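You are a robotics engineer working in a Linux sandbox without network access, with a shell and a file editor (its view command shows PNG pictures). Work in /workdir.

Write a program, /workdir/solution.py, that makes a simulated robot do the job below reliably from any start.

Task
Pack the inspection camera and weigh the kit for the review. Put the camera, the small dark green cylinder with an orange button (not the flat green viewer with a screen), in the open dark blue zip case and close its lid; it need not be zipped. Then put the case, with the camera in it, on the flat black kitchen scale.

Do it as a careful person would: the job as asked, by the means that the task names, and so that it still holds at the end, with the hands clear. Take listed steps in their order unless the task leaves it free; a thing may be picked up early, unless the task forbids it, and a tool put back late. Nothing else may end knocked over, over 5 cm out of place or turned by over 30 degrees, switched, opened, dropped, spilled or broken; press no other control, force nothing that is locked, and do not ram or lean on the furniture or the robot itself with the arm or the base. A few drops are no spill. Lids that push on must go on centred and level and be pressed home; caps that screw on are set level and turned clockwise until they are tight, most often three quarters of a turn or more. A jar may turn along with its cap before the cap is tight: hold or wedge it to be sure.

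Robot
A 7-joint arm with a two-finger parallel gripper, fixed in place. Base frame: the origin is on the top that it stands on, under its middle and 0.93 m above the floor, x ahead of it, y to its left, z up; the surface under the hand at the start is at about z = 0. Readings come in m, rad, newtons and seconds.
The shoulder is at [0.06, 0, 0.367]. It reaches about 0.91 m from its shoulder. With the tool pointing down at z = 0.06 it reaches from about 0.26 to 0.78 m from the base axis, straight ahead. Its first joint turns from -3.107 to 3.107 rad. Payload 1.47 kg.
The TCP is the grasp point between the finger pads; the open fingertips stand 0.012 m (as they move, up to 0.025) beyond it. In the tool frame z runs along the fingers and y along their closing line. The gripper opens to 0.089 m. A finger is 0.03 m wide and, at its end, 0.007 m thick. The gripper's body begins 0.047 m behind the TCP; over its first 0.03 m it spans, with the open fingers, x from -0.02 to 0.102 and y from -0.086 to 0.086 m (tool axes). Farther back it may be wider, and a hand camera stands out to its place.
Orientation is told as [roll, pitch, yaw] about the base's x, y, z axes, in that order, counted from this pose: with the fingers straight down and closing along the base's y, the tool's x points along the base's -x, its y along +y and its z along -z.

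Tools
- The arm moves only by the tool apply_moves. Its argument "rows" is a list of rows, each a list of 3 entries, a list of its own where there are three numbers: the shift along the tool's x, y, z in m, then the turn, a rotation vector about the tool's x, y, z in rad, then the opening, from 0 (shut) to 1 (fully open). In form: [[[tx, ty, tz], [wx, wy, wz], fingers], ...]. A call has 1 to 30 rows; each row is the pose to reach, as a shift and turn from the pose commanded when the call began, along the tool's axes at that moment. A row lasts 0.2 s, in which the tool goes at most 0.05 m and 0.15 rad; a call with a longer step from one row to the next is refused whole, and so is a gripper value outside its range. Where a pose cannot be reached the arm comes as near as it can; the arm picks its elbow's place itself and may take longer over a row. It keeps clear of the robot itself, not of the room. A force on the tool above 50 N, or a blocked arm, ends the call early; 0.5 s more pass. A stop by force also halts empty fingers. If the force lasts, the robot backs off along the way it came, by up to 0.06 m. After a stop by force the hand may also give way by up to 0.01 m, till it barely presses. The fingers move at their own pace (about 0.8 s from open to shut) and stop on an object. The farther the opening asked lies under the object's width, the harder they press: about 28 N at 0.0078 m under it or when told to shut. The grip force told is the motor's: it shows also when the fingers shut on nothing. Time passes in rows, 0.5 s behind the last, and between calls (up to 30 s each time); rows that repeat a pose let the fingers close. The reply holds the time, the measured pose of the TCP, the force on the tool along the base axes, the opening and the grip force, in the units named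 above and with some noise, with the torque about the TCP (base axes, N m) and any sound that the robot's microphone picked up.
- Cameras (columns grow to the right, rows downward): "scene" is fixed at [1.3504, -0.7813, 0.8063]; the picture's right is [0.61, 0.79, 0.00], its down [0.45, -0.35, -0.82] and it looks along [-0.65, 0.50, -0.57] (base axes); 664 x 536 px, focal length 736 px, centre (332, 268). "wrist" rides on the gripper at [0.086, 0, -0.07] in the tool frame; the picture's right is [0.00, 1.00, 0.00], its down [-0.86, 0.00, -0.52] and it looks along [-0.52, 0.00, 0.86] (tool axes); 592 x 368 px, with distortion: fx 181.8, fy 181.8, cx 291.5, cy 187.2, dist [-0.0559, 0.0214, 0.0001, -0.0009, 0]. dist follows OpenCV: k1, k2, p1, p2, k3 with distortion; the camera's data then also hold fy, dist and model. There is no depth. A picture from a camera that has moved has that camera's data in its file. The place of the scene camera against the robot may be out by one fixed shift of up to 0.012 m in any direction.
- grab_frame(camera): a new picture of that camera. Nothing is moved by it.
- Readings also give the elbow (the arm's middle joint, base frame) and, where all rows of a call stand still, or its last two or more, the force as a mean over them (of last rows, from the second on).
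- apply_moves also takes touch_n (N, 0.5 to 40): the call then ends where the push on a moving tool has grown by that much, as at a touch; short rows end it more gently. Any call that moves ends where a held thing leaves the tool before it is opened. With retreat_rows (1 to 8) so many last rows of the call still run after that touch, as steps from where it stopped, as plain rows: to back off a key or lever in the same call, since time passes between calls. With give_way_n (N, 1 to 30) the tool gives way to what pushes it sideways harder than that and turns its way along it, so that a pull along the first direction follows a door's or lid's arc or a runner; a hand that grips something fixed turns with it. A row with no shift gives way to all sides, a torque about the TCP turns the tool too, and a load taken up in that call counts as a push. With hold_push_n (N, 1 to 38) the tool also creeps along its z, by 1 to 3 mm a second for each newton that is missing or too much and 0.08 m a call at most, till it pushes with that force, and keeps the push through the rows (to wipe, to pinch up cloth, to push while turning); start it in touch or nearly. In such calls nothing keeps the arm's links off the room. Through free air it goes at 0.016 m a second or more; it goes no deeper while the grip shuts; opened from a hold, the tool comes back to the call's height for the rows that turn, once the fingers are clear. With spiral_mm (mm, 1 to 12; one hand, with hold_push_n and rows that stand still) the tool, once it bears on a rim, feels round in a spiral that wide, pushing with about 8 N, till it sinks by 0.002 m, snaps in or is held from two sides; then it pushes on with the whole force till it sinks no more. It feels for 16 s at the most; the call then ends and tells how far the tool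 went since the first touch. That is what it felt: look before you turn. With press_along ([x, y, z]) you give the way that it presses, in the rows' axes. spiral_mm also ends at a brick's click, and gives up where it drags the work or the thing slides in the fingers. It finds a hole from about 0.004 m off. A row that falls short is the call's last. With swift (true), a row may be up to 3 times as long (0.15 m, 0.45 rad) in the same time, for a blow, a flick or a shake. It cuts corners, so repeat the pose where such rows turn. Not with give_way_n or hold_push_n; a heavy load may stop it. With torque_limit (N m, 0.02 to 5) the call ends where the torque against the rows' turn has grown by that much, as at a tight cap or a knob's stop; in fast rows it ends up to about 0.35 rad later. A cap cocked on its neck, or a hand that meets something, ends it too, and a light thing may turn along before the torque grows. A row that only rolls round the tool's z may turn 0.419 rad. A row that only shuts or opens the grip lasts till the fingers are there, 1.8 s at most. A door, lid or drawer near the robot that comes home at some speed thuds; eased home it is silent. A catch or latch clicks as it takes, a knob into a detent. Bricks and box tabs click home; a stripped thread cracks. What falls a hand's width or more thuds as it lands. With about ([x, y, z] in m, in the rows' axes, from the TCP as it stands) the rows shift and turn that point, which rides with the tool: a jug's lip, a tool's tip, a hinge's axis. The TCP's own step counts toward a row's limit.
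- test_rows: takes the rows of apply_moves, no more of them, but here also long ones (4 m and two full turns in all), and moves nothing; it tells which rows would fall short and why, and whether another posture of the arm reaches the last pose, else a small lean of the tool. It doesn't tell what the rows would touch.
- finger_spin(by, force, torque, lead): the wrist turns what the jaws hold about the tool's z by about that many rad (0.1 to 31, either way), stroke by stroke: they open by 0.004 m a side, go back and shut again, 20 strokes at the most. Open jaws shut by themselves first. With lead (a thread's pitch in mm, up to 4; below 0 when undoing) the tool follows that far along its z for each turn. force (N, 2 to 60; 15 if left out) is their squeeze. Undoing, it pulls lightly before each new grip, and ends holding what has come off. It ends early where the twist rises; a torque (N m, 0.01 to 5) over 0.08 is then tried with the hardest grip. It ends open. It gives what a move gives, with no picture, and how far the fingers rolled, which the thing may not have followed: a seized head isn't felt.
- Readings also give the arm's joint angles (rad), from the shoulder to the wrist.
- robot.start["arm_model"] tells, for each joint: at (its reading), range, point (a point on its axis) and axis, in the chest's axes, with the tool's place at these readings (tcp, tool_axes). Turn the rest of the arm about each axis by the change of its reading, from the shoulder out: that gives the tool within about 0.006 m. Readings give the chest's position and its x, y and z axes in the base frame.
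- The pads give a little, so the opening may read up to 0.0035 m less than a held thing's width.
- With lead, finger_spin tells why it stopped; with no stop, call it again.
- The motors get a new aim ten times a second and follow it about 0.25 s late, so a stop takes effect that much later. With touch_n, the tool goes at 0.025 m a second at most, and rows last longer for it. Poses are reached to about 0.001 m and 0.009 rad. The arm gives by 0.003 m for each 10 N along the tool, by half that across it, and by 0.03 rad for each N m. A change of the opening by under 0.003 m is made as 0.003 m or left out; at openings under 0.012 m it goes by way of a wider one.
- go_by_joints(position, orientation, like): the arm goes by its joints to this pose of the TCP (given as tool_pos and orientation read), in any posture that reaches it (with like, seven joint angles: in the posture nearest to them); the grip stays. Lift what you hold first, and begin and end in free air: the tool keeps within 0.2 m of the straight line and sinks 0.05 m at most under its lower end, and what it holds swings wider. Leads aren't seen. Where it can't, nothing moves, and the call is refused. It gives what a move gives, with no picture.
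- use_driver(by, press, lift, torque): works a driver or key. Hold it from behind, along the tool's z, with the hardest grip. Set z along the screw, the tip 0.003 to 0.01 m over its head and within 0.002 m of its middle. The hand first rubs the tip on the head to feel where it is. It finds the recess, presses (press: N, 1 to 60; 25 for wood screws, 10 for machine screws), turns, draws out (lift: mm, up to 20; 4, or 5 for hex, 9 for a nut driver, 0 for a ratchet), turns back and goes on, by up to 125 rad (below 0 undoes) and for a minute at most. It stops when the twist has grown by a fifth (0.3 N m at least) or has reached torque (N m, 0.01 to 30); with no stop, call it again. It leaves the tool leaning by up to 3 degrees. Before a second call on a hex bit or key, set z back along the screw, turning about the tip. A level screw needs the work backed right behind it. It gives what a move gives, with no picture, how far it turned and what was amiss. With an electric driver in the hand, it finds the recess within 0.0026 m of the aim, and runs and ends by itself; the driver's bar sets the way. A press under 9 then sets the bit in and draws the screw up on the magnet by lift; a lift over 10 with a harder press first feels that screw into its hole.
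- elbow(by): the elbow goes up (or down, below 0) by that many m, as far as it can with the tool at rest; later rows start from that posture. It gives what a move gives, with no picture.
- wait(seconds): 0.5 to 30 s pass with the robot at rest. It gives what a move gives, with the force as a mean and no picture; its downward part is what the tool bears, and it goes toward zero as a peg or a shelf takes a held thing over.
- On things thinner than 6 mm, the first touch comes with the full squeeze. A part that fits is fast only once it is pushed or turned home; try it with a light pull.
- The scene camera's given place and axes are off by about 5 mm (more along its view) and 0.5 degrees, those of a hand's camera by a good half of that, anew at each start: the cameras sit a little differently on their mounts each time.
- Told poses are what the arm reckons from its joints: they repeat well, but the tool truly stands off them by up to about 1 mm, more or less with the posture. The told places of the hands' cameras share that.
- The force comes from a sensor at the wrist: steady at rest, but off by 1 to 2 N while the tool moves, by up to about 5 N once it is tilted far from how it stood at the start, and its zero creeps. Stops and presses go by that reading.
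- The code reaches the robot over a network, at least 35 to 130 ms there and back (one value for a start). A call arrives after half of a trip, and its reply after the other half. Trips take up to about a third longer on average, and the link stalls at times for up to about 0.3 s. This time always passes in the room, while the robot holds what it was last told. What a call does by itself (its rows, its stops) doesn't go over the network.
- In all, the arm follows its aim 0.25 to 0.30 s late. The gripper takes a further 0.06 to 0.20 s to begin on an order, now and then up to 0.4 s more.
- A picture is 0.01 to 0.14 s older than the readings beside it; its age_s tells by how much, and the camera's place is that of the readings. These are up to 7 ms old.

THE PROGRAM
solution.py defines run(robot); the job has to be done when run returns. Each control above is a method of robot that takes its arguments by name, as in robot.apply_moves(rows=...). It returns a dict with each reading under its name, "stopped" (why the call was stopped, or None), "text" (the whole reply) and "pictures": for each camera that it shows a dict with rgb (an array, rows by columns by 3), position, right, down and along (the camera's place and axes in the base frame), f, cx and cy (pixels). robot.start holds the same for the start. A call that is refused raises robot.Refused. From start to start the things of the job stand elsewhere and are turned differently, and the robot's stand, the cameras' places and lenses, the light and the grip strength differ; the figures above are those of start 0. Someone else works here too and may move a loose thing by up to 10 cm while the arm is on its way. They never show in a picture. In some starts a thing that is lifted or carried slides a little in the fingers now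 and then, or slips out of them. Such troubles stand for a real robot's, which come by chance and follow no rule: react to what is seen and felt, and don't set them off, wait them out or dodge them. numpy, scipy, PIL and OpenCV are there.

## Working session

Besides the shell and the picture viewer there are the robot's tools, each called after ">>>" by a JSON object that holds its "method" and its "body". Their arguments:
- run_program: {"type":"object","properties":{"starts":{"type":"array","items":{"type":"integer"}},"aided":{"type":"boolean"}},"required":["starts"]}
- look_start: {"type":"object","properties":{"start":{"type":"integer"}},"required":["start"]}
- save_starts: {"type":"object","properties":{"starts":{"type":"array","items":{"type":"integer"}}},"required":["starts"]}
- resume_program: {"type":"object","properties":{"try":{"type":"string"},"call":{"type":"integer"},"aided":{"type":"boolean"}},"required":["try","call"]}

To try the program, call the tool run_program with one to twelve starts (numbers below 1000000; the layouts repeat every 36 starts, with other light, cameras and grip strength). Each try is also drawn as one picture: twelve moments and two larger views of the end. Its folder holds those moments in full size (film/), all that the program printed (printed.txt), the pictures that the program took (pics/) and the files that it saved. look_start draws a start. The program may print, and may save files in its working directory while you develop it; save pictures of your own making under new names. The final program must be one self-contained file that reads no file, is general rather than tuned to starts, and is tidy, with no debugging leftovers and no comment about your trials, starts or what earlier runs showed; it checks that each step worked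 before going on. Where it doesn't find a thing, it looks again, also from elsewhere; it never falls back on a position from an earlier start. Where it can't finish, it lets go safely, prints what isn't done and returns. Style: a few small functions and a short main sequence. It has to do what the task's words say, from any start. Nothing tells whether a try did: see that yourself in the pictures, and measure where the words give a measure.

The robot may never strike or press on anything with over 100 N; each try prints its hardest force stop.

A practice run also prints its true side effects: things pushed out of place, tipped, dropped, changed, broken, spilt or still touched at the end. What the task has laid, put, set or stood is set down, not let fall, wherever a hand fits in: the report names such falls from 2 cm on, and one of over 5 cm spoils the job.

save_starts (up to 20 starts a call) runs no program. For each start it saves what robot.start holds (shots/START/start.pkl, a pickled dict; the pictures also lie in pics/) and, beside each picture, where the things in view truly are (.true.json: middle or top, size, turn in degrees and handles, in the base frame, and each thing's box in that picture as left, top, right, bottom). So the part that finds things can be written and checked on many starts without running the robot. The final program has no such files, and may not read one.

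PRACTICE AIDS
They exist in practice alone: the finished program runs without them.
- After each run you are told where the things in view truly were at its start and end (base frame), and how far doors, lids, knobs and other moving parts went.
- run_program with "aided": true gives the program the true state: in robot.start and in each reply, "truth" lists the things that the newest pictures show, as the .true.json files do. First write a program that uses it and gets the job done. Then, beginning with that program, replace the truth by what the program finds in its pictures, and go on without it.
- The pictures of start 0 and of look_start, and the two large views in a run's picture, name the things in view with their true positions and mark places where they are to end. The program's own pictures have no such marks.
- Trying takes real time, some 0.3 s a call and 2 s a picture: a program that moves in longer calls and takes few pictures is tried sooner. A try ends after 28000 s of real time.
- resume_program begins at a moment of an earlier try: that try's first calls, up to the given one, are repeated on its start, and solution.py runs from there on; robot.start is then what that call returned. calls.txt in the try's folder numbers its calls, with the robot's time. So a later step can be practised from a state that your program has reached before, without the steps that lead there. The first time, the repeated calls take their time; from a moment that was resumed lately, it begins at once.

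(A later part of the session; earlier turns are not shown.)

```bash
cd /workdir; sed -n 1,420p dev/core.py
```

```text
"""Packs the inspection camera in its zip case, closes the lid and puts the case on the kitchen scale.

Things are found with the hand camera, by fitting their outlines and colours to its pictures.
Lengths are in metres, angles in radians, poses are 4 x 4 matrices in the base frame.
"""
import copy
import itertools
from collections import namedtuple
from contextlib import suppress

import cv2
import numpy as np
from scipy.spatial.transform import Rotation

DEG = np.pi / 180
X, Y, Z = np.eye(3)
FULL_OPEN = 0.0888
CAMERA_RADIUS = 0.013
CASE_HALF = np.array([0.0415, 0.074])  # the case's x runs from its hinge to its front
CASE_CORNER = 0.024
CASE_TOP = 0.04
SHELL = 0.019  # depth of the tray and of the lid
TRAY_FLOOR = 0.005
HINGE = np.array([-0.0426, 0.0, 0.02])
LID_OPEN = 115 * DEG
SCALE_HALF = np.array([0.075, 0.09])
SCALE_TOP = 0.018
SCALE_BUTTON = (0.049, -0.068, SCALE_TOP)
SCALE_DISPLAY = (0.0, -0.065, SCALE_TOP)
CARRY_HEIGHT = 0.04  # of the case's bottom: over the scale and small things, yet no way to fall
WOOD = np.array([0.85, 0.67, 0.49], np.float32)
FIRST_LOOKS = [(0.4, 0.1), (0.62, -0.38), (0.72, 0.0)]
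MORE_LOOKS = [(0.4, -0.5), (0.4, -0.2), (0.65, -0.2), (0.58, 0.22), (0.35, 0.35)]


class Trouble(Exception):
    """A step did not work out."""


# Geometry

def shift(x=0.0, y=0.0, z=0.0):
    pose = np.eye(4)
    pose[:3, 3] = x, y, z
    return pose


def turn(axis, angle):
    pose = np.eye(4)
    pose[:3, :3] = cv2.Rodrigues(np.asarray(axis, float) * angle)[0]
    return pose


def aim(yaw, pitch=0.0, roll=0.0):
    """The fingers pointing down, then leant; a positive pitch swings them toward the hand camera's side."""
    return turn(Z, yaw) @ turn(X, roll) @ turn(Y, pitch + np.pi)


def apply(pose, points):
    return np.asarray(points) @ pose[:3, :3].T + pose[:3, 3]


def apply_each(frames, points):
    return np.reshape(points, (-1, 3)) @ frames[:, :3, :3].transpose(0, 2, 1) + frames[:, None, :3, 3]


def frames_of(places, z):
    """Level frames at height z for rows of (x, y, yaw, ...)."""
    frames = np.tile(shift(z=z), (len(places), 1, 1))
    frames[:, :3, :3] = Rotation.from_rotvec(np.outer(places[:, 2], Z)).as_matrix()
    frames[:, :2, 3] = places[:, :2]
    return frames


def rotvec(pose):
    return Rotation.from_matrix(pose[:3, :3]).as_rotvec()


def difference(start, end):
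    """The shift and the rotation vector that lead from one pose to another."""
    return end[:3, 3] - start[:3, 3], rotvec(end @ np.linalg.inv(start))


def apart(start, end):
    """The distance between two poses, a radian counting as 0.1 m."""
    way, spin = difference(start, end)
    return np.linalg.norm(np.r_[way, 0.1 * spin])


def in_steps(start, poses, length, angle):
    path = []
    for pose in poses:
        way, spin = difference(start, pose)
        count = int(max(np.linalg.norm(way) / length, np.linalg.norm(spin) / angle)) + 1
        for part in np.arange(1, count + 1) / count:
            path.append(shift(*(start[:3, 3] + part * way)) @ turn(spin, part) @ shift(*-start[:3, 3]) @ start)
        start = pose
    return path


def raised(pose, height):
    return shift(z=max(0, height - pose[2, 3])) @ pose


def drawn_in(pose, height):
    """The pose moved into the free air over the middle of the table."""
    pose = raised(pose, height)
    pose[:2, 3] *= min(1, 0.62 / np.hypot(*pose[:2, 3]))
    return pose


def patch(half_x, half_y, x=0.0, y=0.0, z=0.0, count=5):
    span = np.linspace(-1, 1, count)
    return np.array([(x + u * half_x, y + v * half_y, z) for u in span for v in span])


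def lid_frame(angle):
    return shift(*HINGE) @ turn(Y, -angle) @ shift(-HINGE[0])


def outside_case(points):
    """How far points, given in the frame of the tray or the lid, lie outside its rounded outline."""
    beyond = np.maximum(np.abs(points[..., :2]) - CASE_HALF + CASE_CORNER, 0)
    return np.hypot(beyond[..., 0], beyond[..., 1]) - CASE_CORNER


# The hand and the arm

def tip_length(opening):
    return np.interp(opening, [0, 0.027, 0.044, 0.067, 0.089], [0.0244, 0.025, 0.0237, 0.0195, 0.012])


def hand_balls(pose, opening):
    """Balls (centres, radii) that stand for the hand; the first five are its camera, body and wrist."""
    tip, half = tip_length(opening), opening / 2
    balls = [(0.093, 0, -0.082, 0.022), (-0.04, 0, -0.12, 0.028), (0, 0, -0.13, 0.048),
             (0, 0, -0.19, 0.045), (0, 0, -0.25, 0.05)]
    for side in (-1, 1):
        balls += [(x, side * (half + 0.0035), tip - back, 0.0035)
                  for x in (-0.0115, 0.0115) for back in (0.0035, 0.012, 0.02, 0.028)]
        balls += [(0, side * (half + 0.01), tip - 0.045, 0.016), (0, side * (half + 0.027), tip - 0.08, 0.016),
                  (0, side * 0.028, -0.08, 0.025)]
    balls = np.array(balls)
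    return apply(pose, balls[:, :3]), balls[:, 3]


def gap_to_lid(lid, pose, opening):
    centres, radii = hand_balls(np.linalg.inv(lid) @ pose, opening)
    side, face = outside_case(centres), np.abs(centres[:, 2] - SHELL / 2) - SHELL / 2
    return np.min(np.hypot(np.maximum(side, 0), np.maximum(face, 0)) + np.minimum(np.maximum(side, face), 0) - radii)


def overhang(poses, opening):
    """How far the hand reaches into the air high over the table's far side, where the microphone hangs."""
    centres, radii = (np.concatenate(part) for part in zip(*(hand_balls(pose, opening) for pose in poses)))
    return max(0.0, np.max(np.minimum(np.hypot(*centres[:, :2].T) - 0.77, centres[:, 2] - 0.19) + radii))


class Arm:
    def __init__(self, robot):
        self.robot, self.now, self.grip = robot, robot.start, 1.0
        self.held = None  # corners of the thing in the fingers, in the tool frame
        self.width, self.trail = 0.0, []  # its width, and its way from the last place where it can be put down
        model, chest = robot.start["arm_model"], np.array(robot.start["chest position"])
        self.at, self.limits = np.array(model["at"]), np.array(model["range"])
        self.points, self.axes = np.array(model["point"]) + chest, np.array(model["axis"])
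        self.home = shift(*(model["tcp"] + chest))
        self.home[:3, :3] = np.array(model["tool_axes"]).T

    @property
    def pose(self):
        pose = shift(*self.now["tool_pos"])
        pose[:3, :3] = Rotation.from_euler("xyz", self.now["orientation"]).as_matrix()
        return pose @ aim(0)

    def forward(self, joints):
        """The tool's pose and the Jacobian."""
        chain, points, axes = np.eye(4), [], []
        for point, axis, angle in zip(self.points, self.axes, joints - self.at):
            points.append(apply(chain, point))
            axes.append(chain[:3, :3] @ axis)
            chain = chain @ shift(*point) @ turn(axis, angle) @ shift(*-point)
        pose = chain @ self.home
        return pose, np.hstack([np.cross(axes, pose[:3, 3] - points), axes]).T

    def inverse(self, pose, seed=None):
        """Joint angles with the elbow up and well inside their limits, or None."""
        if seed is None:
            bearing = np.arctan2(pose[1, 3], pose[0, 3] - self.points[0, 0])
            spin = (bearing - np.arctan2(pose[1, 1], pose[0, 1]) + 2.5 * np.pi) % (2 * np.pi) - np.pi
            seed = [bearing, 0.6, 0, 1.7, 0, 0.9, spin]
        joints = np.array(seed, float)
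        for _ in range(30):
            reached, jacobian = self.forward(joints)
            error = np.concatenate(difference(reached, pose))
            if np.linalg.norm(error) < 1e-3:
                free = np.all((joints > self.limits[:, 0] + 0.15) & (joints < self.limits[:, 1] - 0.15))
                return joints if free and joints[3] > 0.7 else None
            jacobian[:, 2] *= 0.2
            step = jacobian.T @ np.linalg.solve(jacobian @ jacobian.T + 1e-4 * np.eye(6), error)
            step[2] *= 0.2
            joints += step * min(1, 0.5 / np.abs(step).max())
        return None

    def reaches(self, poses):
        joints = None
        for pose in [poses[0]] + in_steps(poses[0], poses[1:], 0.2, 0.7):
            joints = self.inverse(pose, joints)
            if joints is None:
                return False
        return True

    def cheapest(self, options):
        """Of options (cost, poses, ...), the cheapest that the arm can go to and follow, without its cost."""
        for _, poses, *rest in sorted(options, key=lambda option: option[0]):
            if self.reaches([drawn_in(poses[0], 0.2), *poses]):
                return poses, *rest
        raise Trouble("the place is out of reach")

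    def move(self, *poses, step=0.04, touch=None):
        """Goes straight from pose to pose. Tells whether a touch of `touch` newtons ended the move."""
        path = in_steps(self.pose, poses, step, 0.11)
        stops = {"touch_n": touch} if touch else {}
        for first in range(0, len(path), 30):
            steps = np.linalg.inv(self.pose) @ np.array(path[first:first + 30])
            self.now = self.robot.apply_moves(rows=[[s[:3, 3].tolist(), rotvec(s).tolist(), self.grip] for s in steps], **stops)
            stopped = self.now["stopped"] or ""
            if self.held is not None and ("left the tool" in stopped or self.now["opening"] < self.width - 0.012):
                self.held = None
                raise Trouble("the thing slipped out of the fingers")
            if stopped and touch:
                return True
            if stopped:
                raise Trouble("the arm was stopped")
        if apart(self.pose, poses[-1]) > 0.01:
            raise Trouble("the arm fell short")
        if self.held is not None:
            self.trail += poses
        return False

    def jaws(self, opening):
        self.grip = float(np.clip(opening / FULL_OPEN, 0, 1))
        self.now = self.robot.apply_moves(rows=[[[0, 0, 0], [0, 0, 0], self.grip]])

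    def take(self, frame, half, width):
        """Shuts the fingers on a thing that fills a box about this frame."""
        self.jaws(0)
        self.width = self.now["opening"]
        if abs(self.width - width) > 0.005:
            self.jaws(min(self.width + 0.02, FULL_OPEN))
            raise Trouble("the fingers did not get hold of the thing")
        self.held = apply(np.linalg.inv(self.pose) @ frame, list(itertools.product(*((-h, h) for h in half))))
        self.trail = [self.pose]

    def lower(self, pose):
        """Lowers the held thing till it bears on something; tells whether that was where the pose says."""
        touched = self.move(shift(z=-0.008) @ pose, step=0.004, touch=3.5)
        return touched and self.pose[2, 3] < pose[2, 3] + 0.016

    def let_go(self):
        self.held = None
        self.jaws(self.now["opening"] + 0.014)
        self.move(self.pose @ shift(z=-0.04), step=0.01)
        self.move(self.pose @ shift(z=-0.03))

    def back_off(self):
        """Puts a held thing down where its trail begins, or else where it is, and draws the hand back."""
        with suppress(Trouble, self.robot.Refused):
            if self.held is not None and self.trail[1:]:
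                self.move(*self.trail[:0:-1], step=0.025)
        with suppress(Trouble, self.robot.Refused):
            if self.held is not None:
                self.lower(shift(z=self.trail[0][2, 3] - self.pose[2, 3] - SCALE_TOP) @ self.pose)
        with suppress(Trouble, self.robot.Refused):
            self.let_go()

    def travel(self, pose):
        """Goes to a pose over the things on the table; a held thing is kept level and low."""
        here = self.pose
        if apart(here, pose) < 0.03:
            return self.move(pose)
        height = 0.2 if self.held is None else 0.135
        start, end = drawn_in(here, height), drawn_in(pose, height)
        joints = self.inverse(end)
        if joints is None:
            raise Trouble("the place is out of reach")
        self.move(raised(here, 0.135), start)
        if self.held is None:
            angles = Rotation.from_matrix((end @ aim(0))[:3, :3]).as_euler("xyz")
            self.now = self.robot.go_by_joints(position=end[:3, 3].tolist(), orientation=angles.tolist(), like=joints.tolist())
        else:
            middle = self.forward((joints + self.now["joint angles"]) / 2)[0]
            middle[:3, 3] = (start[:3, 3] + end[:3, 3]) / 2
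            self.move(middle, end)
        return self.move(raised(pose, 0.135), pose)


# Pictures

def ramp(value, low, high):
    return np.clip((value - low) / (high - low), 0, 1)


class View:
    """A picture of the hand camera, undistorted, white-balanced on the wood and turned into colour cues."""

    def __init__(self, picture, pose, opening, held, mount=(0, 0, 0)):
        self.pose = pose
        self.eye = picture["position"] + pose[:3, :3] @ mount
        lens = np.array([[picture["f"], 0, picture["cx"]], [0, picture["fy"], picture["cy"]], [0, 0, 1]])
        self.projection = lens @ np.array([picture["right"], picture["down"], picture["along"]])
        rgb = cv2.GaussianBlur(picture["rgb"].astype(np.float32) / 255, (0, 0), 0.6)
        maps = cv2.initUndistortRectifyMap(lens, np.array(picture["dist"], float), None, lens, rgb.shape[1::-1], cv2.CV_32FC1)
        rgb = cv2.remap(rgb, *maps, cv2.INTER_LINEAR, borderMode=cv2.BORDER_REPLICATE)
        colours = rgb[:300].reshape(-1, 3)
        warmth = colours[:, 0] - colours[:, 2]
        self.rgb = rgb * WOOD / np.median(colours[warmth >= 0.6 * np.percentile(warmth, 95)], axis=0)
        r, g, b = self.rgb.transpose(2, 0, 1)
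        green = g - np.maximum(r, b)
        wood = ramp((r - b) / (r + 0.1), 0.18, 0.28)
        cues = {
            "wood": wood,
            "clutter": cv2.morphologyEx((1 - wood) * ramp(g, 0.7, 0.6), cv2.MORPH_OPEN, np.ones((5, 5))),
            "warm": (r - 0.88 * b) / 0.08,
            "not navy": np.maximum((r - 0.95 * b) / (0.02 + 0.1 * b), (r - 0.6) / 0.1),
            "not green": -green / 0.025,
            "green": ramp(green, 0, 0.02),
            "navy": ramp(b - np.maximum(r, g), -0.02, 0) * ramp(r, 0.42, 0.3),
            "black": ramp(np.abs(r - b) - 0.2 * r, 0.04, 0.01) * ramp(r, 0.9, 0.7),
            "display": ramp(green, -0.03, 0) * ramp(g, 0.3, 0.45),
            "white line": ramp(cv2.morphologyEx(b, cv2.MORPH_TOPHAT, np.ones((7, 7))), 0.08, 0.2),
        }
        hand = self.hand_mask(opening, held)
        self.cues = {name: np.where(hand, np.float32("nan"), cue) for name, cue in cues.items()}

    def hand_mask(self, opening, held):
        half, tip = opening / 2, tip_length(opening)
        finger = [(x, half + y, tip + z) for x in (-0.018, 0.018)
                  for y, z in ((-0.003, 0.001), (0.01, 0.001), (-0.003, -0.06), (0.045, -0.06))]
        mask = np.zeros(self.rgb.shape[:2], np.uint8)
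        mask[305:] = 1
        for part in [finger, np.multiply(finger, (1, -1, 1))] + ([] if held is None else [held]):
            corners = np.clip(self.pixels(apply(self.pose, part)), -5000, 5000)
            cv2.fillConvexPoly(mask, cv2.convexHull(corners.astype(np.int32)), 1)
        return mask > 0

    def pixels(self, points):
        rays = (points - self.eye) @ self.projection.T
        return (rays[..., :2] / np.maximum(rays[..., 2:], 1e-3)).astype(np.float32)

    def sample(self, cue, frames, points):
        """The cue at the points of each frame; NaN where they are out of sight."""
        values = cv2.remap(self.cues[cue], self.pixels(apply_each(frames, points)), None, cv2.INTER_LINEAR, borderValue=np.nan)
        return values.reshape(len(frames), *points.shape[:-1])

    def edge(self, cue, frames, rings, blur):
        """The contrast across a body's outline, point by point, between `blur` inside and outside of it."""
        outer, inner = (self.sample(cue, frames, rings(grow)).max(axis=1) for grow in (blur, -blur))
        return np.tanh((outer - inner) * min(1, blur / 0.004))

    def in_line(self, halves, frames, rings):
        """Which points of an outline have one half of the case before or behind them."""
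        back = np.linalg.inv(halves)
        points, eye = apply_each(back @ frames, rings), apply_each(back, self.eye)
        slope = (points - eye) / (points[..., 2:] - eye[..., 2:] + 1e-9)
        covered = np.any([outside_case(eye + slope * (z - eye[..., 2:])) < 0 for z in (0.003, SHELL)], axis=0)
        return covered.reshape(len(frames), *rings.shape[:-1]).all(axis=1)


def share(views, cue, frames, points, unseen=0.3):
    """For each frame, the mean of a cue over those of its points that are in sight."""
    values = np.hstack([view.sample(cue, frames, points) for view in views])
    return (np.nansum(values, axis=1) + 0.5 * unseen) / (np.isfinite(values).sum(axis=1) + 0.5)


def climb(score, guess, units, reach):
    """Pattern search from coarse to fine; score(guesses, blur) rates many guesses at once."""
    stencil = np.array(list(itertools.product((0, -1, 1), repeat=len(guess)))) * units
    while reach > 0.0003:
        for _ in range(10):
            guesses = guess + 0.5 * reach * stencil
            best = np.argmax(score(guesses, max(reach, 0.0015)))
            guess = guesses[best]
            if best == 0:
                break
        reach /= 2
    return guess


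def finger_outline(grow):
    corners = np.array([(0.0155, 0.0514, -0.0047), (0.0155, 0.0514, 0.0093), (0.0155, 0.0444, 0.0093),
                        (-0.0145, 0.0444, 0.0093), (-0.0145, 0.0444, -0.0227)])
    corners += 0.6 * grow * np.array([(0, 1, 0), (0.7, 1, 0.7), (0.7, -1, 0.7), (0, -1, 0), (0, -1, 0)])
    line = np.vstack([np.linspace(a, b, 10)[2:-2] for a, b in zip(corners, corners[1:])])
    return np.vstack([line, line * (1, -1, 1)])[None]


def mount_error(views):
    """How far the hand camera sits off its told place (tool axes), from the outline of the open fingers."""
    view = copy.copy(views[0])
    view.cues = {"bright": np.max([other.rgb[..., 0] for other in views], axis=0) / 0.25}

    def score(errors, blur):
        hands = np.array([view.pose @ shift(*-error) for error in errors])
        return np.nansum(view.edge("bright", hands, finger_outline, blur), axis=1)

    grid = 0.002 * np.array(list(itertools.product(range(-4, 5), repeat=3)))
    return climb(score, grid[np.argmax(score(grid, 0.003))], np.ones(3), 0.003)


def sag(first, later, case):
    """How far the held case has slid in the fingers since the first picture, going by the lettering on its lid."""
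    slides = list(itertools.product((0, -0.001, 0.001), [0], np.r_[0:25, -8:0] * -0.001))
    lid = first.pixels(apply_each(np.array([case @ shift(*slide) for slide in slides]), patch(0.01, 0.03, z=CASE_TOP, count=45)))
    marks = []
    for red in (first.rgb[:310, :, 0], later.rgb[:310, :, 0]):
        values = cv2.remap(np.log((red + 0.05) / (cv2.GaussianBlur(red, (0, 0), 3) + 0.05)), lid, None, cv2.INTER_LINEAR)
        marks.append(values / (np.linalg.norm(values, axis=1, keepdims=True) + 1e-6))
    return abs(slides[np.argmax(marks[1] @ marks[0][0])][2])
```

```bash
cd /workdir; sed -n 420,930p dev/core.py
```

```text
# What the things look like: each model gives the contrasts along its outline and how well its colours match

def slab(half, corner, profile, count=48):
    """A rounded box as level rings, one for each (height, inset). Returns rings(grow)."""
    arc = np.linspace(0, 2 * np.pi, 401) + 0.001
    normal = np.stack([np.cos(arc), np.sin(arc)], 1)
    rim = np.sign(normal) * (np.array(half) - corner) + corner * normal
    length = np.r_[0, np.cumsum(np.linalg.norm(np.diff(rim, axis=0), axis=1))]
    at = (np.arange(count) + 0.5) / count * length[-1]
    rim, normal = (np.stack([np.interp(at, length, column) for column in curve.T], 1) for curve in (rim, normal))
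    middle = np.mean([height for height, _ in profile])
    rings = np.array([np.c_[rim - inset * normal, np.full(count, height)] for height, inset in profile])
    outward = np.array([np.c_[normal, np.full(count, 0.5 * np.sign(height - middle))] for height, _ in profile])
    return lambda grow: rings + grow * outward


def barrel(half_length, corner, sides, count):
    """A lying cylinder as rings that arch over its top (side 1) or under it (side -1) at the ends."""
    level = slab((half_length, CAMERA_RADIUS), corner, [(CAMERA_RADIUS, 0)], count)
    arch = np.sqrt(np.maximum(0, CAMERA_RADIUS ** 2 - level(0)[..., 1:2] ** 2)) * Z
    return lambda grow: level(grow) + np.reshape(sides, (-1, 1, 1)) * arch


TRAY_RINGS = slab(CASE_HALF, CASE_CORNER, [(0, 0.004), (0.005, 0), (SHELL, 0)])
LID_RINGS = slab(CASE_HALF, CASE_CORNER, [(0, 0), (0.015, 0), (0.02, 0.004)])
SHUT_RINGS = slab(CASE_HALF + (0.0007, 0), CASE_CORNER, [(0, 0.004), (0.005, 0), (0.035, 0), (CASE_TOP, 0.004)])
SCALE_RINGS = slab(SCALE_HALF, 0.02, [(0.002, 0), (SCALE_TOP, 0)])
SLEEVE_RINGS = barrel(0.023, 0.004, [1], 24)
BODY_RINGS = barrel(0.034, 0.006, [1, -1], 32)


def open_case_model(views, frames, places, blur):
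    angles, which = np.unique(places[:, 3], return_inverse=True)
    lids = frames @ np.array([lid_frame(angle) for angle in angles])[which]
    edges = []
    for view, (own, other, rings) in itertools.product(views, ((frames, lids, TRAY_RINGS), (lids, frames, LID_RINGS))):
        inside = view.in_line(other, own, rings(blur)) | (rings(0)[1, :, 0] < -0.036)
        edges.append(np.where(inside, np.nan, view.edge("not navy", own, rings, blur)))
    return edges, np.mean([share(views, "navy", half, patch(0.028, 0.055, z=0.01)) for half in (frames, lids)], axis=0)


def shut_case_model(views, frames, places, blur):
    edges = [view.edge("not navy", frames @ shift(-0.0007), SHUT_RINGS, blur) for view in views]
    return edges, share(views, "navy", frames, patch(0.032, 0.06, z=CASE_TOP))


def scale_model(views, frames, places, blur):
    plate = share(views, "black", frames, patch(0.065, 0.06, 0, 0.02, SCALE_TOP, 7))
    display = share(views, "display", frames, patch(0.022, 0.008, *SCALE_DISPLAY))
    return [view.edge("warm", frames, SCALE_RINGS, blur) for view in views], plate * (0.65 + 0.35 * display)


def sleeve_model(views, frames, places, blur):
    """The camera's green middle part, which shows against the dark tray too."""
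    green = share(views, "green", frames, patch(0.019, 0.008, z=0.022, count=7))
    front, back, left, right = (share(views, "green", frames, patch(0.004, 0.004, x, y, 0.018, 3))
                                for x, y in ((0.035, 0), (-0.035, 0), (0, 0.022), (0, -0.022)))
    edges = [view.edge("not green", frames, SLEEVE_RINGS, min(blur, 0.005)) for view in views]
    return edges, ramp(green, 0, 0.4) * ramp(np.max([front, back, (left + right) / 2], axis=0), 0.9, 0.2)


def camera_model(views, frames, places, blur):
    edges, colour = sleeve_model(views, frames, places, blur)
    return edges + [view.edge("warm", frames, BODY_RINGS, min(blur, 0.005)) for view in views], colour


# Places are tried on a `grid` where the `cue` has this `fill`; `turn` is in rad per m of a step; a sure fit has this `contrast`.
Kind = namedtuple("Kind", "name model cue fill grid turn symmetric contrast")
CAMERA = Kind("camera", camera_model, "green", 0.12, 0.005, 40, True, 0.6)
SLEEVE = Kind("camera", sleeve_model, "green", 0.12, 0.005, 40, True, 0.55)
OPEN_CASE = Kind("case", open_case_model, "navy", 0.35, 0.01, 15, False, 0.68)
SHUT_CASE = Kind("case", shut_case_model, "navy", 0.35, 0.01, 15, True, 0.68)
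SCALE = Kind("scale", scale_model, "black", 0.35, 0.012, 12, False, 0.68)


class Fit:
    """A thing's place (x, y, yaw and, for the open case, the lid's angle) on a surface at height z."""

    def __init__(self, views, kind, guess, z, reach, lid_free=True):
        units = np.array([1, 1, kind.turn, kind.turn * lid_free])[:len(guess)]
        self.kind, self.z, self.views = kind, z, views
        self.place = climb(lambda places, blur: rate(views, kind, places, z, blur)[0], guess, units, reach)
        self.contrast, self.colour, self.seen = (r[0] for r in rate(views, kind, self.place[None], z, 0.004))
        self.score = self.contrast * self.colour

    @property
    def frame(self):
        return frames_of(self.place[None], self.z)[0]

    @property
    def sure(self):
        return self.contrast > self.kind.contrast and self.colour > 0.55 and self.seen > 0.4


def rate(views, kind, places, z, blur):
    """For each place: the outline's mean contrast, the match in colour and how many outlines are in sight."""
    edges, colour = kind.model(views, frames_of(places, z), places, blur)
    edges = np.hstack(edges)
    seen = np.isfinite(edges).sum(axis=1)
    return (np.nansum(edges, axis=1) + 0.3 * 6) / (seen + 6), colour, seen * len(views) / edges.shape[1]


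def search(views, kind, near=(0, 0), radius=0.88, z=0.0, lids=((),)):
    """The best sure fit of a kind of thing within a circle, or None."""
    def in_batches(rating, rows):
        return np.concatenate([rating(part) for part in np.array_split(rows, len(rows) // 2000 + 1)])

    span = np.arange(-radius, radius, kind.grid)
    spots = np.stack(np.meshgrid(span + near[0], span + near[1], 0), axis=-1).reshape(-1, 3)
    spots = spots[(np.hypot(*(spots[:, :2] - near[:2]).T) < radius) & (spots[:, 0] > 0.1)]
    probe = patch(0.01, 0.01, z=0.02, count=4)
    spots = spots[in_batches(lambda part: share(views, kind.cue, frames_of(part, z), probe, unseen=0), spots) > kind.fill]
    if not len(spots):
        return None
    yaws = np.arange(0, 180 if kind.symmetric else 360, 12) * DEG
    places = np.array([(x, y, yaw, *lid) for x, y, _ in spots for yaw in yaws for lid in lids])
    scores = in_batches(lambda part: np.prod(rate(views, kind, part, z, kind.grid)[:2], axis=0), places)
    fits = []
    for _ in range(8):
        guess = places[np.argmax(scores)]
        off = places - guess
        scores[(np.hypot(off[:, 0], off[:, 1]) < 0.025) & (np.cos(off[:, 2]) > 0.85)] = -1
        fits.append(Fit(views, kind, guess, z, kind.grid, lid_free=len(views) > 1))
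    return best_of(fit for fit in fits if fit.sure)


def best_of(fits):
    return max(filter(None, fits), key=lambda fit: fit.score, default=None)


# Plans: each weighs ways of holding the hand and takes the best that the arm can reach

def plan_look(arm, spot):
    """A pose that shows a spot from above and from another side than the present one."""
    here, options = arm.pose, []
    for yaw, pitch in itertools.product(range(0, 360, 30), (0, 15, 30)):
        pose = shift(*spot[:2], 0.02) @ aim(yaw * DEG, pitch * DEG) @ shift(-0.04, 0, -0.22)
        baseline = np.linalg.norm((apply(pose, (0.086, 0, -0.07)) - apply(here, (0.086, 0, -0.07)))[:2])
        cost = 3 * apart(here, pose) + pitch / 60 + 200 * overhang([pose], FULL_OPEN) + 30 * max(0, 0.1 - baseline)
        options.append((cost, [pose]))
    return arm.cheapest(options)[0][0]


def plan_pick(arm, camera, case, pitch):
    """A low grip round the camera's middle, clear of the lid."""
    options, lid = [], case.frame @ lid_frame(case.place[3])
    for yaw, lean in itertools.product((0, 180), (0, 10, 20)):
        pose = camera.frame @ shift(z=CAMERA_RADIUS) @ aim(yaw * DEG, lean * DEG) @ shift(z=-0.0145 - lean * 0.0002)
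        poses = [pose @ shift(z=-0.08), pose]
        gap = min(gap_to_lid(lid, p, 0.048) for p in poses)
        cost = abs(lean - pitch) + pose[:2, 2] @ pose[:2, 3] + 200 * overhang(poses, 0.048)
        options.append((cost + 3000 * max(0, 0.008 - gap), poses, lean))
    return arm.cheapest(options)


def plan_fingers(camera, blocked):
    """How far to shift the grip so that the fingers come down on bare table, and off the buttons if these face sideways."""
    places = np.array(list(itertools.product(np.arange(-3, 4) * 0.01, np.arange(-6, 7) * 0.0015, [0])))
    frames = camera.frame @ frames_of(places, 0)
    tips = np.vstack([patch(0.02, 0.006, y=y, count=12) for y in (-0.029, 0.029)])
    costs = (30 * share(camera.views, "clutter", frames, tips) - 15 * share(camera.views, "wood", frames, tips)
             + (places[:, 0] / 0.03) ** 2 + (places[:, 1] / 0.012) ** 2)
    top = patch(0.022, 0.002, z=2 * CAMERA_RADIUS, count=20)
    if not any(np.any(view.sample("wood", camera.frame[None], top) > 0.8) for view in camera.views):  # no orange
        costs += 3 * (np.abs(places[:, 0]) < 0.025) + share(camera.views, "wood", frames, top * 0.5)
    for spot in blocked:
        costs += 3 * (np.linalg.norm(frames[:, :3, 3] - spot, axis=1) < 0.008)
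    return frames[np.argmin(costs), :3, 3] - camera.frame[:3, 3]


def plan_drop(arm, case, pitch=None, aside=(0, 0, 0)):
    """Lays the camera along the tray, clear of the lid; it stays level if the pitch is that of the pick."""
    options, lid = [], case.frame @ lid_frame(case.place[3])
    for yaw, lean, roll, along in itertools.product((90, -90), (0, 10, 20), (0, -10, 10), (0, -0.012, 0.012)):
        pose = (case.frame @ shift(0.003, along, TRAY_FLOOR + CAMERA_RADIUS)
                @ aim(yaw * DEG, lean * DEG, roll * DEG) @ shift(z=-0.016) @ shift(*aside))
        poses = [pose @ shift(z=-0.08), pose]
        gap = min(gap_to_lid(lid, p, 0.04) for p in poses)
        cost = (lean / 10 if pitch is None else abs(lean - pitch) / 2) + abs(roll) / 4 + abs(along) * 100
        options.append((cost + 200 * overhang(poses, 0.04) + 500 * max(0, 0.008 - gap), poses, lean))
    return arm.cheapest(options)


def on_lid(case, angle, lean, along, opening):
    """The pose in which the hindmost fingertip just touches the outside of the lid at this angle."""
    lid, pose = case @ lid_frame(angle), case @ lean
    tip = np.array([0, -np.sign(lean[0, 1]) * opening / 2, tip_length(opening)])
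    spot = [np.interp(angle / DEG, [0, 60, 115], [0.008, 0.018, 0.026]), along, SHELL]
    pose[:3, 3] = apply(lid, spot) - pose[:3, :3] @ tip
    for _ in range(8):
        pose[:3, 3] += lid[:3, 2] * max(0, -gap_to_lid(lid, pose, opening))
    return pose


def plan_push(arm, case):
    """Comes down behind the lid and follows its arc until it is shut."""
    options, frame = [], case.frame
    near = -np.sign(frame[:2, 1] @ frame[:2, 3])
    for opening, forward, sideways, spin, along in itertools.product(
            (0, FULL_OPEN), (0, 6, 12), (0, 15, 30, 45), (90, 270), (0, 0.03)):
        lean = turn(Y, forward * DEG) @ turn(X, -near * sideways * DEG) @ aim(spin * DEG)
        arc = [on_lid(frame, angle, lean, near * along, opening) for angle in np.linspace(case.place[3], 0, 9)]
        behind = shift(*(0.012 * (frame @ lid_frame(case.place[3]))[:3, 2])) @ arc[0]
        poses = [shift(z=0.045) @ behind, behind, *arc]
        centres, radii = hand_balls(arc[-1], opening)
        low = min(centres[:5, 2] - radii[:5])
        cost = forward / 3 + sideways / 15 + along * 60 + opening * 5 + (overhang(poses, opening) / 0.015) ** 2
        options.append((cost + 30 * max(0, 0.1 - low) + 300 * max(0, 0.05 - low), poses, opening))
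    return arm.cheapest(options)


def spots_on_scale(scale):
    """Frames for the case, with costs: near the middle, within the plate, off the button, the display and any lead."""
    places = np.array(list(itertools.product(np.arange(-3, 4) * 0.007, np.arange(-2, 4) * 0.007, np.arange(0, 360, 15) * DEG)))
    local = frames_of(places, SCALE_TOP)
    back = np.linalg.inv(local)
    plate = patch(0.072, 0.087, z=SCALE_TOP, count=80)
    plate = plate[(np.abs(plate[:, 0]) > 0.033) | (np.abs(plate[:, 1]) < 0.05)]  # without the display and the maker's name
    white = np.nan_to_num([view.sample("white line", scale.frame[None], plate)[0] for view in scale.views]).mean(axis=0)
    lead = (outside_case(apply_each(back, plate[white > 0.2])) < 0.005) @ white[white > 0.2]
    button = outside_case(apply_each(back, SCALE_BUTTON))[:, 0]
    display = np.mean(outside_case(apply_each(back, patch(0.026, 0.012, *SCALE_DISPLAY))) < 0, axis=1)
    beyond = np.max(np.abs(apply_each(local, TRAY_RINGS(0))[..., :2]) - SCALE_HALF, axis=(1, 2))
    costs = ((places[:, 0] ** 2 + places[:, 1] ** 2) / 0.02 ** 2 + 4 * display + 0.2 * np.maximum(0, lead - 5)
             + 2000 * np.maximum(0, 0.022 - button) + 250 * np.maximum(0, beyond - 0.003))
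    best = [k for yaw in np.unique(places[:, 2]) for k in sorted(np.flatnonzero(places[:, 2] == yaw), key=costs.item)[:4]]
    return [(costs[k], scale.frame @ local[k]) for k in best]


def plan_grip(arm, case, scale):
    """A grip across the shut case, right down beside the tray, and a spot on the scale that it can reach."""
    options, spots = [], spots_on_scale(scale)
    for yaw, pitch, along in itertools.product((90, -90), (0, 10, 20, 30, 40), (0, -0.015, 0.015)):
        grip = shift(0, along, 0.002 + 0.015 * np.sin(pitch * DEG)) @ aim(yaw * DEG, pitch * DEG) @ shift(z=-0.014)
        poses = [case.frame @ grip @ shift(z=-0.064), case.frame @ grip]
        if not arm.reaches(poses):
            continue
        cost = (pitch / 15) ** 2 + abs(along) * 200 + 200 * overhang(poses, FULL_OPEN)
        for extra, goal in spots:
            spin = abs(difference(case.frame, goal)[1][2])
            options.append((cost + extra + 0.5 * spin, poses + [shift(z=CARRY_HEIGHT) @ goal @ grip, goal @ grip], goal))
    return arm.cheapest(options)


def ground(case, scale, frames):
    """For each frame of the case: the shares of the table under it that hold clutter, anything but wood, and the scale."""
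    footprint = patch(*(CASE_HALF + 0.01), count=20)
    own, plate = (apply_each(np.linalg.inv(fit.frame) @ frames, footprint) for fit in (case, scale))
    on_scale = np.all(np.abs(plate[..., :2]) < SCALE_HALF + 0.008, axis=-1)
    table = (outside_case(own) > 0.015) & ~on_scale
    clutter, wood = ([view.sample(cue, frames, footprint) for view in scale.views] for cue in ("clutter", "wood"))
    clutter, wood = np.nan_to_num(clutter, nan=1).min(axis=0), np.nan_to_num(wood).max(axis=0)
    return np.mean([clutter * table, (1 - wood) * table, on_scale], axis=2)


def plan_carry(arm, case, scale, goal, grip):
    """Short legs over the barest part of the table. For each: the pose aloft, and that set down if there is room."""
    way, spin = difference(case.frame, goal)
    parts = np.linspace(0, 1, int(apart(case.frame, goal) / 0.06) + 2)
    options = []
    for bow in np.arange(-2, 5) * 0.02:
        points = (case.place[:2] + np.outer(parts, way[:2])) * (1 - bow * np.sin(np.pi * parts))[:, None]
        frames = frames_of(np.c_[points, case.place[2] + parts * spin[2]], 0)
        clutter, covered, plate = ground(case, scale, frames)
        rests = [frame @ grip if taken < 0.012 else None for frame, taken in zip(frames, clutter + plate)]
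        rests[0], rests[-1] = case.frame @ grip, goal @ grip
        cost = np.mean(20 * clutter + covered) + abs(bow - 0.04)
        options.append((cost, list(shift(z=CARRY_HEIGHT) @ frames @ grip), rests))
    return arm.cheapest(options)


def plan_press(arm, case):
    """The shut fingers over the middle of the lid, and on it."""
    options = []
    for yaw, pitch in itertools.product(range(0, 360, 30), (0, 15, 30)):
        pose = case.frame @ shift(z=CASE_TOP + 0.015 * np.sin(pitch * DEG)) @ aim(yaw * DEG, pitch * DEG) @ shift(z=-tip_length(0))
        options.append((pitch / 15 + 5 * apart(arm.pose, pose) + 200 * overhang([pose], 0), [shift(z=0.02) @ pose, pose]))
    return arm.cheapest(options)[0]


# The job

class Job:
    def __init__(self, robot):
        self.robot, self.arm, self.mount = robot, Arm(robot), None
        self.fits = {}  # the newest fit of each thing, by its name
        self.spots = dict(zip(("camera", "scale", "case"), FIRST_LOOKS))  # where to look for them first
        self.blocked = []  # spots where the fingers met something beside the camera
        self.in_hand = None  # the name of the thing that was last taken up
        self.packed = self.pushed = self.shut = self.weighed = False

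    def snap(self):
        picture = self.robot.grab_frame(camera="wrist")["pictures"]["wrist"]
        return picture, self.arm.pose, self.arm.now["opening"], self.arm.held

    def look(self):
        return [View(*self.snap(), self.mount)]

    def look_at(self, spots):
        self.arm.jaws(FULL_OPEN)
        shots = []
        for spot in spots:
            self.arm.travel(plan_look(self.arm, spot))
            shots.append(self.snap())
        if self.mount is None:
            self.mount = mount_error([View(*shot) for shot in shots])
        return [View(*shot, self.mount) for shot in shots]

    def note(self, fit):
        """Keeps a fit; a thing that looks the same from both ends keeps the heading that it had."""
        old = self.fits.get(fit.kind.name)
        if old and fit.kind.symmetric:
            fit.place[2] += np.pi * np.round((old.place[2] - fit.place[2]) / np.pi)
        self.fits[fit.kind.name], self.spots[fit.kind.name] = fit, fit.place[:2]
        return fit

    def find_case(self, views, scale, *circle):
        """The case: open or, once the lid has been pushed, shut, on the table or on the scale."""
        if not self.pushed:
            return search(views, OPEN_CASE, *circle, lids=[(LID_OPEN,)])
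        shut = best_of([search(views, SHUT_CASE, *circle), search(views, SHUT_CASE, scale.place, 0.08, SCALE_TOP)])
        if shut and shut.z > 0:
            return shut
        opened = search(views, OPEN_CASE, *circle, lids=[(LID_OPEN,), (LID_OPEN / 2,)])
        ajar = opened and opened.place[3] > 15 * DEG and opened.contrast > (shut.contrast + 0.02 if shut else 0.8)
        return opened if ajar else shut

    def in_tray(self, views, case):
        """Whether the camera lies down in the open tray, clear of its rim."""
        fit = search(views, SLEEVE, case.place, 0.07, case.z + TRAY_FLOOR)
        return bool(fit) and outside_case(apply(np.linalg.inv(case.frame) @ fit.frame, [0.02 * X, -0.02 * X])).max() < -0.008

    def on_scale(self, case, scale):
        offset = (np.linalg.inv(scale.frame) @ case.frame)[:2, 3]
        return case.z > 0 and np.all(np.abs(offset) < 0.045)

    def survey(self):
        """Finds the things anew, further afield if need be, and sees how far the job has got."""
        names = ("scale", "case", "case") if self.packed else ("camera", "scale", "case", "case")
        views = []
        for spots in ([self.spots[name] for name in names], MORE_LOOKS):
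            views += self.look_at(spots)
            scale = search(views, SCALE)
            case = scale and self.find_case(views, scale)
            if not case:
                continue
            scale, case = self.note(scale), self.note(case)
            self.shut = case.kind is SHUT_CASE
            self.weighed = self.shut and self.on_scale(case, scale)
            if self.shut:
                return
            self.packed = self.in_tray(views, case)
            self.pushed = self.pushed and self.packed
            camera = None if self.packed else search(views, CAMERA)
            if self.packed or (camera and self.note(camera)):
                return
        raise Trouble("the camera, the case or the scale is not to be seen")

    def still_there(self, name, views):
        """Checks a thing's place in new pictures. If it is not there, searches round about."""
        old = self.fits[name]
        fit = Fit(views, old.kind, old.place, old.z, 0.008, lid_free=False)
        if fit.contrast > 0.6 and fit.colour > 0.25 and fit.seen > 0.12 and apart(old.frame, fit.frame) < 0.015:
            if fit.sure:
                self.note(fit)
            return True
        fit = search(views, old.kind, old.place, 0.14, old.z, [tuple(old.place[3:])])
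        if not fit:
            raise Trouble(f"the {name} is no longer where it was")
        self.note(fit)
        return False

    def approach(self, name, plan):
        """Goes to the first pose of a plan, until the thing is seen to have stayed put. Returns the plan."""
        for _ in range(3):
            before = self.fits[name].frame
            poses, *rest = plan()
            self.arm.travel(poses[0])
            if self.still_there(name, self.look()):
                return [self.fits[name].frame @ np.linalg.inv(before) @ pose for pose in poses], *rest
        raise Trouble(f"the {name} keeps moving")

    def pick_camera(self):
        """Returns the grip's pitch and how far it lies from the camera's middle (tool axes)."""
        arm = self.arm
        _, pitch = plan_drop(arm, self.fits["case"])
        arm.jaws(0.048)
        poses, pitch = self.approach("camera", lambda: plan_pick(arm, self.fits["camera"], self.fits["case"], pitch))
        camera = self.fits["camera"]
        aside = plan_fingers(camera, self.blocked)
        hover, grasp = shift(*aside) @ poses
        arm.move(hover, grasp @ shift(z=-0.035))
        if not self.still_there("camera", self.look()):
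            raise Trouble("the camera has moved")
        if arm.move(grasp, step=0.005, touch=4) and apart(arm.pose, grasp) > 0.005:
            self.blocked.append(camera.frame[:3, 3] + aside)
            raise Trouble("something is in the way of the fingers")
        self.in_hand = "camera"
        arm.take(camera.frame @ shift(z=CAMERA_RADIUS), (0.048, 0.015, 0.015), 2 * CAMERA_RADIUS)
        arm.move(hover, step=0.02)
        return pitch, aside @ grasp[:3, :3] * (1, 0, 1)

    def pack(self):
        arm, grip = self.arm, self.pick_camera()
        (hover, drop), _ = self.approach("case", lambda: plan_drop(arm, self.fits["case"], *grip))
        arm.move(hover)
        if not arm.lower(drop):
            raise Trouble("the camera did not go into the tray")
        arm.let_go()
        views = self.look()
        self.packed = self.still_there("case", views) and self.in_tray(views, self.fits["case"])
        if not self.packed:
            raise Trouble("the camera is not to be seen in the tray")

    def close_lid(self):
        arm = self.arm
        poses, opening = self.approach("case", lambda: plan_push(arm, self.fits["case"]))
        arm.jaws(opening)
        self.pushed = True
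        blocked = arm.move(*poses[:-1], step=0.006, touch=8)
        home = not blocked and arm.move(poses[-1], shift(z=-0.01) @ poses[-1], step=0.0015, touch=4)
        height = arm.pose[2, 3] - poses[-1][2, 3]
        arm.move(shift(z=0.05) @ arm.pose)
        if not home or height > 0.005:
            raise Trouble("the lid did not come home")

    def check_case(self):
        """Looks at the scale and the shut case from above."""
        views = self.look_at([self.spots["case"], self.spots["scale"]])
        scale = search(views, SCALE, self.spots["scale"], 0.15)
        case = scale and self.find_case(views, scale, self.spots["case"], 0.15)
        if not case or case.kind is not SHUT_CASE:
            raise Trouble("the shut case or the scale is not to be seen")
        self.shut, self.weighed = True, self.on_scale(self.note(case), self.note(scale))

    def grip_case(self, hover, grasp):
        arm = self.arm
        for side in (0, 0.003, -0.003):
            arm.move(hover @ shift(y=side, z=0.015))
            if not arm.move(grasp @ shift(y=side), step=0.004, touch=4) or arm.pose[2, 3] < grasp[2, 3] + 0.004:
                self.in_hand = "case"
                return arm.take(self.fits["case"].frame @ shift(z=CASE_TOP / 2), (0.044, 0.075, 0.021), 2 * CASE_HALF[0])
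        raise Trouble("the fingers do not go round the case")

    def weigh(self):
        """Carries the case leg by leg, watching it: if only the lid were left in the fingers, the tray would swing open."""
        arm, scale = self.arm, self.fits["scale"]
        (hover, grasp, *_), goal = self.approach("case", lambda: plan_grip(arm, self.fits["case"], scale))
        case = self.fits["case"]
        legs, rests = plan_carry(arm, case, scale, goal, np.linalg.inv(case.frame) @ grasp)
        self.grip_case(hover, grasp)
        first, = self.look()
        for leg, rest in zip(legs, rests):
            arm.move(leg, step=0.03)
            view, = self.look()
            if np.nansum(view.sample("wood", scale.frame[None], patch(0.058, 0.073, z=SCALE_TOP, count=9))) > 8:
                raise Trouble("the scale has moved")
            if rest is not None:
                arm.trail = [rest, leg]
            if sag(first, view, case.frame) > 0.005:
                raise Trouble("the case is sliding in the fingers")
        if not arm.lower(rests[-1]):
            raise Trouble("the scale is not under the case")
        arm.let_go()
        self.spots["case"] = goal[:2, 3]

    def press_lid(self):
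        """A light press sees the lid home; its height shows that the shut case stands on the scale."""
        arm, (hover, on) = self.arm, plan_press(self.arm, self.fits["case"])
        arm.jaws(0)
        arm.travel(hover)
        home = arm.lower(on) and abs(arm.pose[2, 3] - on[2, 3]) < 0.006
        arm.move(raised(hover, 0.135), drawn_in(hover, 0.22))
        if not home:
            raise Trouble("the lid is not at the height of a shut case on the scale")

    def work(self):
        self.survey()
        if not self.packed:
            self.pack()
        if not self.shut:
            self.close_lid()
            self.check_case()
        if not self.weighed:
            self.weigh()
            self.check_case()
        if not self.weighed:
            raise Trouble("the case does not stand on the scale")
        self.press_lid()

    def recover(self):
        self.arm.back_off()
        if self.in_hand:
            self.spots[self.in_hand], self.in_hand = self.arm.pose[:2, 3], None


def run(robot):
    job = Job(robot)
    for _ in range(12):
        try:
            job.work()
            print("The camera is in the shut case, and the case is on the scale.")
            return
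        except (Trouble, robot.Refused) as trouble:
            print(f"Trouble: {trouble}.")
            job.recover()
    steps = {"the camera is not in the case": job.packed, "the lid is not shut": job.shut, "the case is not on the scale": False}
    print("Not done:", "; ".join(words for words, done in steps.items() if not done))
```

```bash
cd /workdir; cat dev/wrap.py; cat dev/pr.sh; cat dev/sm.py; ls; ls tries 2>/dev/null | tail -30
```

```text
# ---- development wrapper ----
import pickle, io, contextlib, traceback, time as _time
_LOG=[]; _T={}
class _R:
    def __init__(s, robot): s.r, s.start, s.Refused, s.job = robot, robot.start, robot.Refused, None
    def __getattr__(s, name):
        def call(**k):
            out = getattr(s.r, name)(**k)
            import inspect
            tag = '/'.join(f.function for f in inspect.stack(0)[1:8][::-1] if f.function not in ('run','_run','work','<lambda>','snap','look','call','<listcomp>','_exec','main','<module>'))
            if name == 'grab_frame':
                for x in out.get('truth') or []: _T[x['name']] = x
                a = s.job.arm
                _LOG.append(dict(tag=tag, pic=out['pictures'][k['camera']], cam=k['camera'], truth=out.get('truth'), known=dict(_T), pose=a.pose, opening=a.now['opening'], held=a.held))
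                print(f'  PIC {len(_LOG)-1}', tag, [(x['name'][-6:], x['centre'], x.get('yaw', x.get('now'))) for x in out.get('truth') or [] if x['name'] in ('inspection camera','zip case','zip case lid','kitchen scale')])
            else:
                r = out
                print(f"{r['time']:.1f}", tag, r['tool_pos'], np.round(r['orientation'],2), 'F', r['wrist_force'], 'open', r['opening'], 'q', np.round(r['joint angles'], 1), (r['stopped'] or '').replace('the force on the tool changed by as much as was asked','TOUCH')[:70], [l[:80] for l in r['text'].split('\n') if 'heard' in l] or '')
            return out
        return call
_init, _note, _cheap, _fit, _search = Job.__init__, Job.note, Arm.cheapest, Fit.__init__, search
def _i(s, robot): _init(s, robot); robot.job = s
def _d(f): return f"{f.kind.model.__name__[:-6]} {np.round(f.place[:2],4)} {np.round(f.place[2:]/DEG,1)} z{f.z} c={f.contrast:.2f} col={f.colour:.2f} seen={f.seen:.2f}"
def _n(s, fit): fit = _note(s, fit); print('  NOTE', _d(fit)); return fit
_FITS=[]
def _f(s, *a, **k):
    _fit(s, *a, **k); _FITS.append(s)
    if sys._getframe(1).f_code.co_name != 'search': print('  FIT', _d(s))
def search(views, kind, *a, **k):
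    _FITS.clear(); t=_time.process_time(); r = _search(views, kind, *a, **k)
    rest = [f for f in _FITS if not r or np.hypot(*(f.place-r.place)[:2])>0.03]
    print('  SEARCH', kind.model.__name__, r and _d(r), '| next', rest and _d(max(rest,key=lambda f:f.score)), f'{_time.process_time()-t:.1f}s'); return r
def _c(s, options):
    r = _cheap(s, options); o=[x for x in options if x[1] is r[0]][0]
    print('  PLAN', sys._getframe(1).f_code.co_name, 'cost %.2f best %.2f'%(o[0], min(x[0] for x in options)), 'tilt', round(np.degrees(np.arccos(min(1,-r[0][0][2,2])))), [np.round(x[:2,3],3).tolist()+[round(np.degrees(np.arctan2(x[1,0],x[0,0])))] if isinstance(x,np.ndarray) else ''.join('0' if y is None else '1' for y in x) if isinstance(x,list) else x for x in r[1:]]); return r
import sys
Job.__init__, Job.note, Arm.cheapest, Fit.__init__ = _i, _n, _c, _f
_run = run
def run(robot):
    buf = io.StringIO(); R=_R(robot)
    with contextlib.redirect_stdout(buf):
        try: _run(R); print('mount', np.round(R.job.mount*1000,1))
        except Exception: print('CRASH', traceback.format_exc())
    open('full.txt', 'w').write(buf.getvalue()); pickle.dump(_LOG, open('log.pkl','wb'))
    print('\n'.join(l for l in buf.getvalue().split('\n') if l[:1].isupper()))
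_sag=sag
def sag(*a):
    r=_sag(*a); print('  SAG',round(r*1000)); return r
#!/bin/bash
sed -e "s/ q \[[^]]*\]//; s/[][(),']//g; s/  */ /g; s/_model//; s/stopped in row/STOP/" runs/$1/full.txt | grep -vE "${2:-travel|plan_look}" | cut -c1-${3:-210}
import sys,re,glob,numpy as np
for run in sys.argv[1:]:
  for d in sorted(glob.glob(f'/workdir/runs/{run}*')):
    T=open(d+'/full.txt').read().replace('np.float64','').split('\n')
    c={}; nx={}
    for l in T:
        m=re.match(r'\s+(NOTE|FIT) (\w+) .*c=([\d.-]+) col=([\d.]+) seen=([\d.]+)',l)
        if m: c.setdefault(m[2],[]).append((float(m[3]),float(m[4]),float(m[5])))
        m=re.match(r'\s+SEARCH sleeve_model sleeve .*?c=([\d.-]+) col=([\d.]+) seen=([\d.]+)',l)
        if m: c.setdefault('sleeve',[]).append((float(m[1]),float(m[2]),float(m[3])))
        m=re.match(r'\s+SEARCH (\w+)_model .*next .*c=([\d.-]+) col=([\d.]+)',l)
        if m: nx.setdefault(m[1],[]).append((float(m[2])*float(m[3])))
    pl=[re.sub(r'\s+PLAN plan_(\w+) cost (\S+) best \S+ tilt (\d+) (.*)',r'\1:\2/\3',l) for l in T if 'PLAN' in l and 'plan_look' not in l]
    F=max(np.linalg.norm(eval(re.search(r' F (\[.*?\])',l)[1])) for l in T if ' F [' in l)
    print(d[14:],' '.join(f"{k[:5]}:{min(x[0] for x in v):.2f}/{min(x[1] for x in v):.2f}/{min(x[2] for x in v):.2f}(n{max(nx.get(k,[0])):.2f})" for k,v in c.items()),'|',' '.join(dict.fromkeys(pl)),f'F{F:.0f}',"sag",",".join(l.split()[1] for l in T if "SAG" in l))
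dev
pics
runs
shots
solution.py
start0
```

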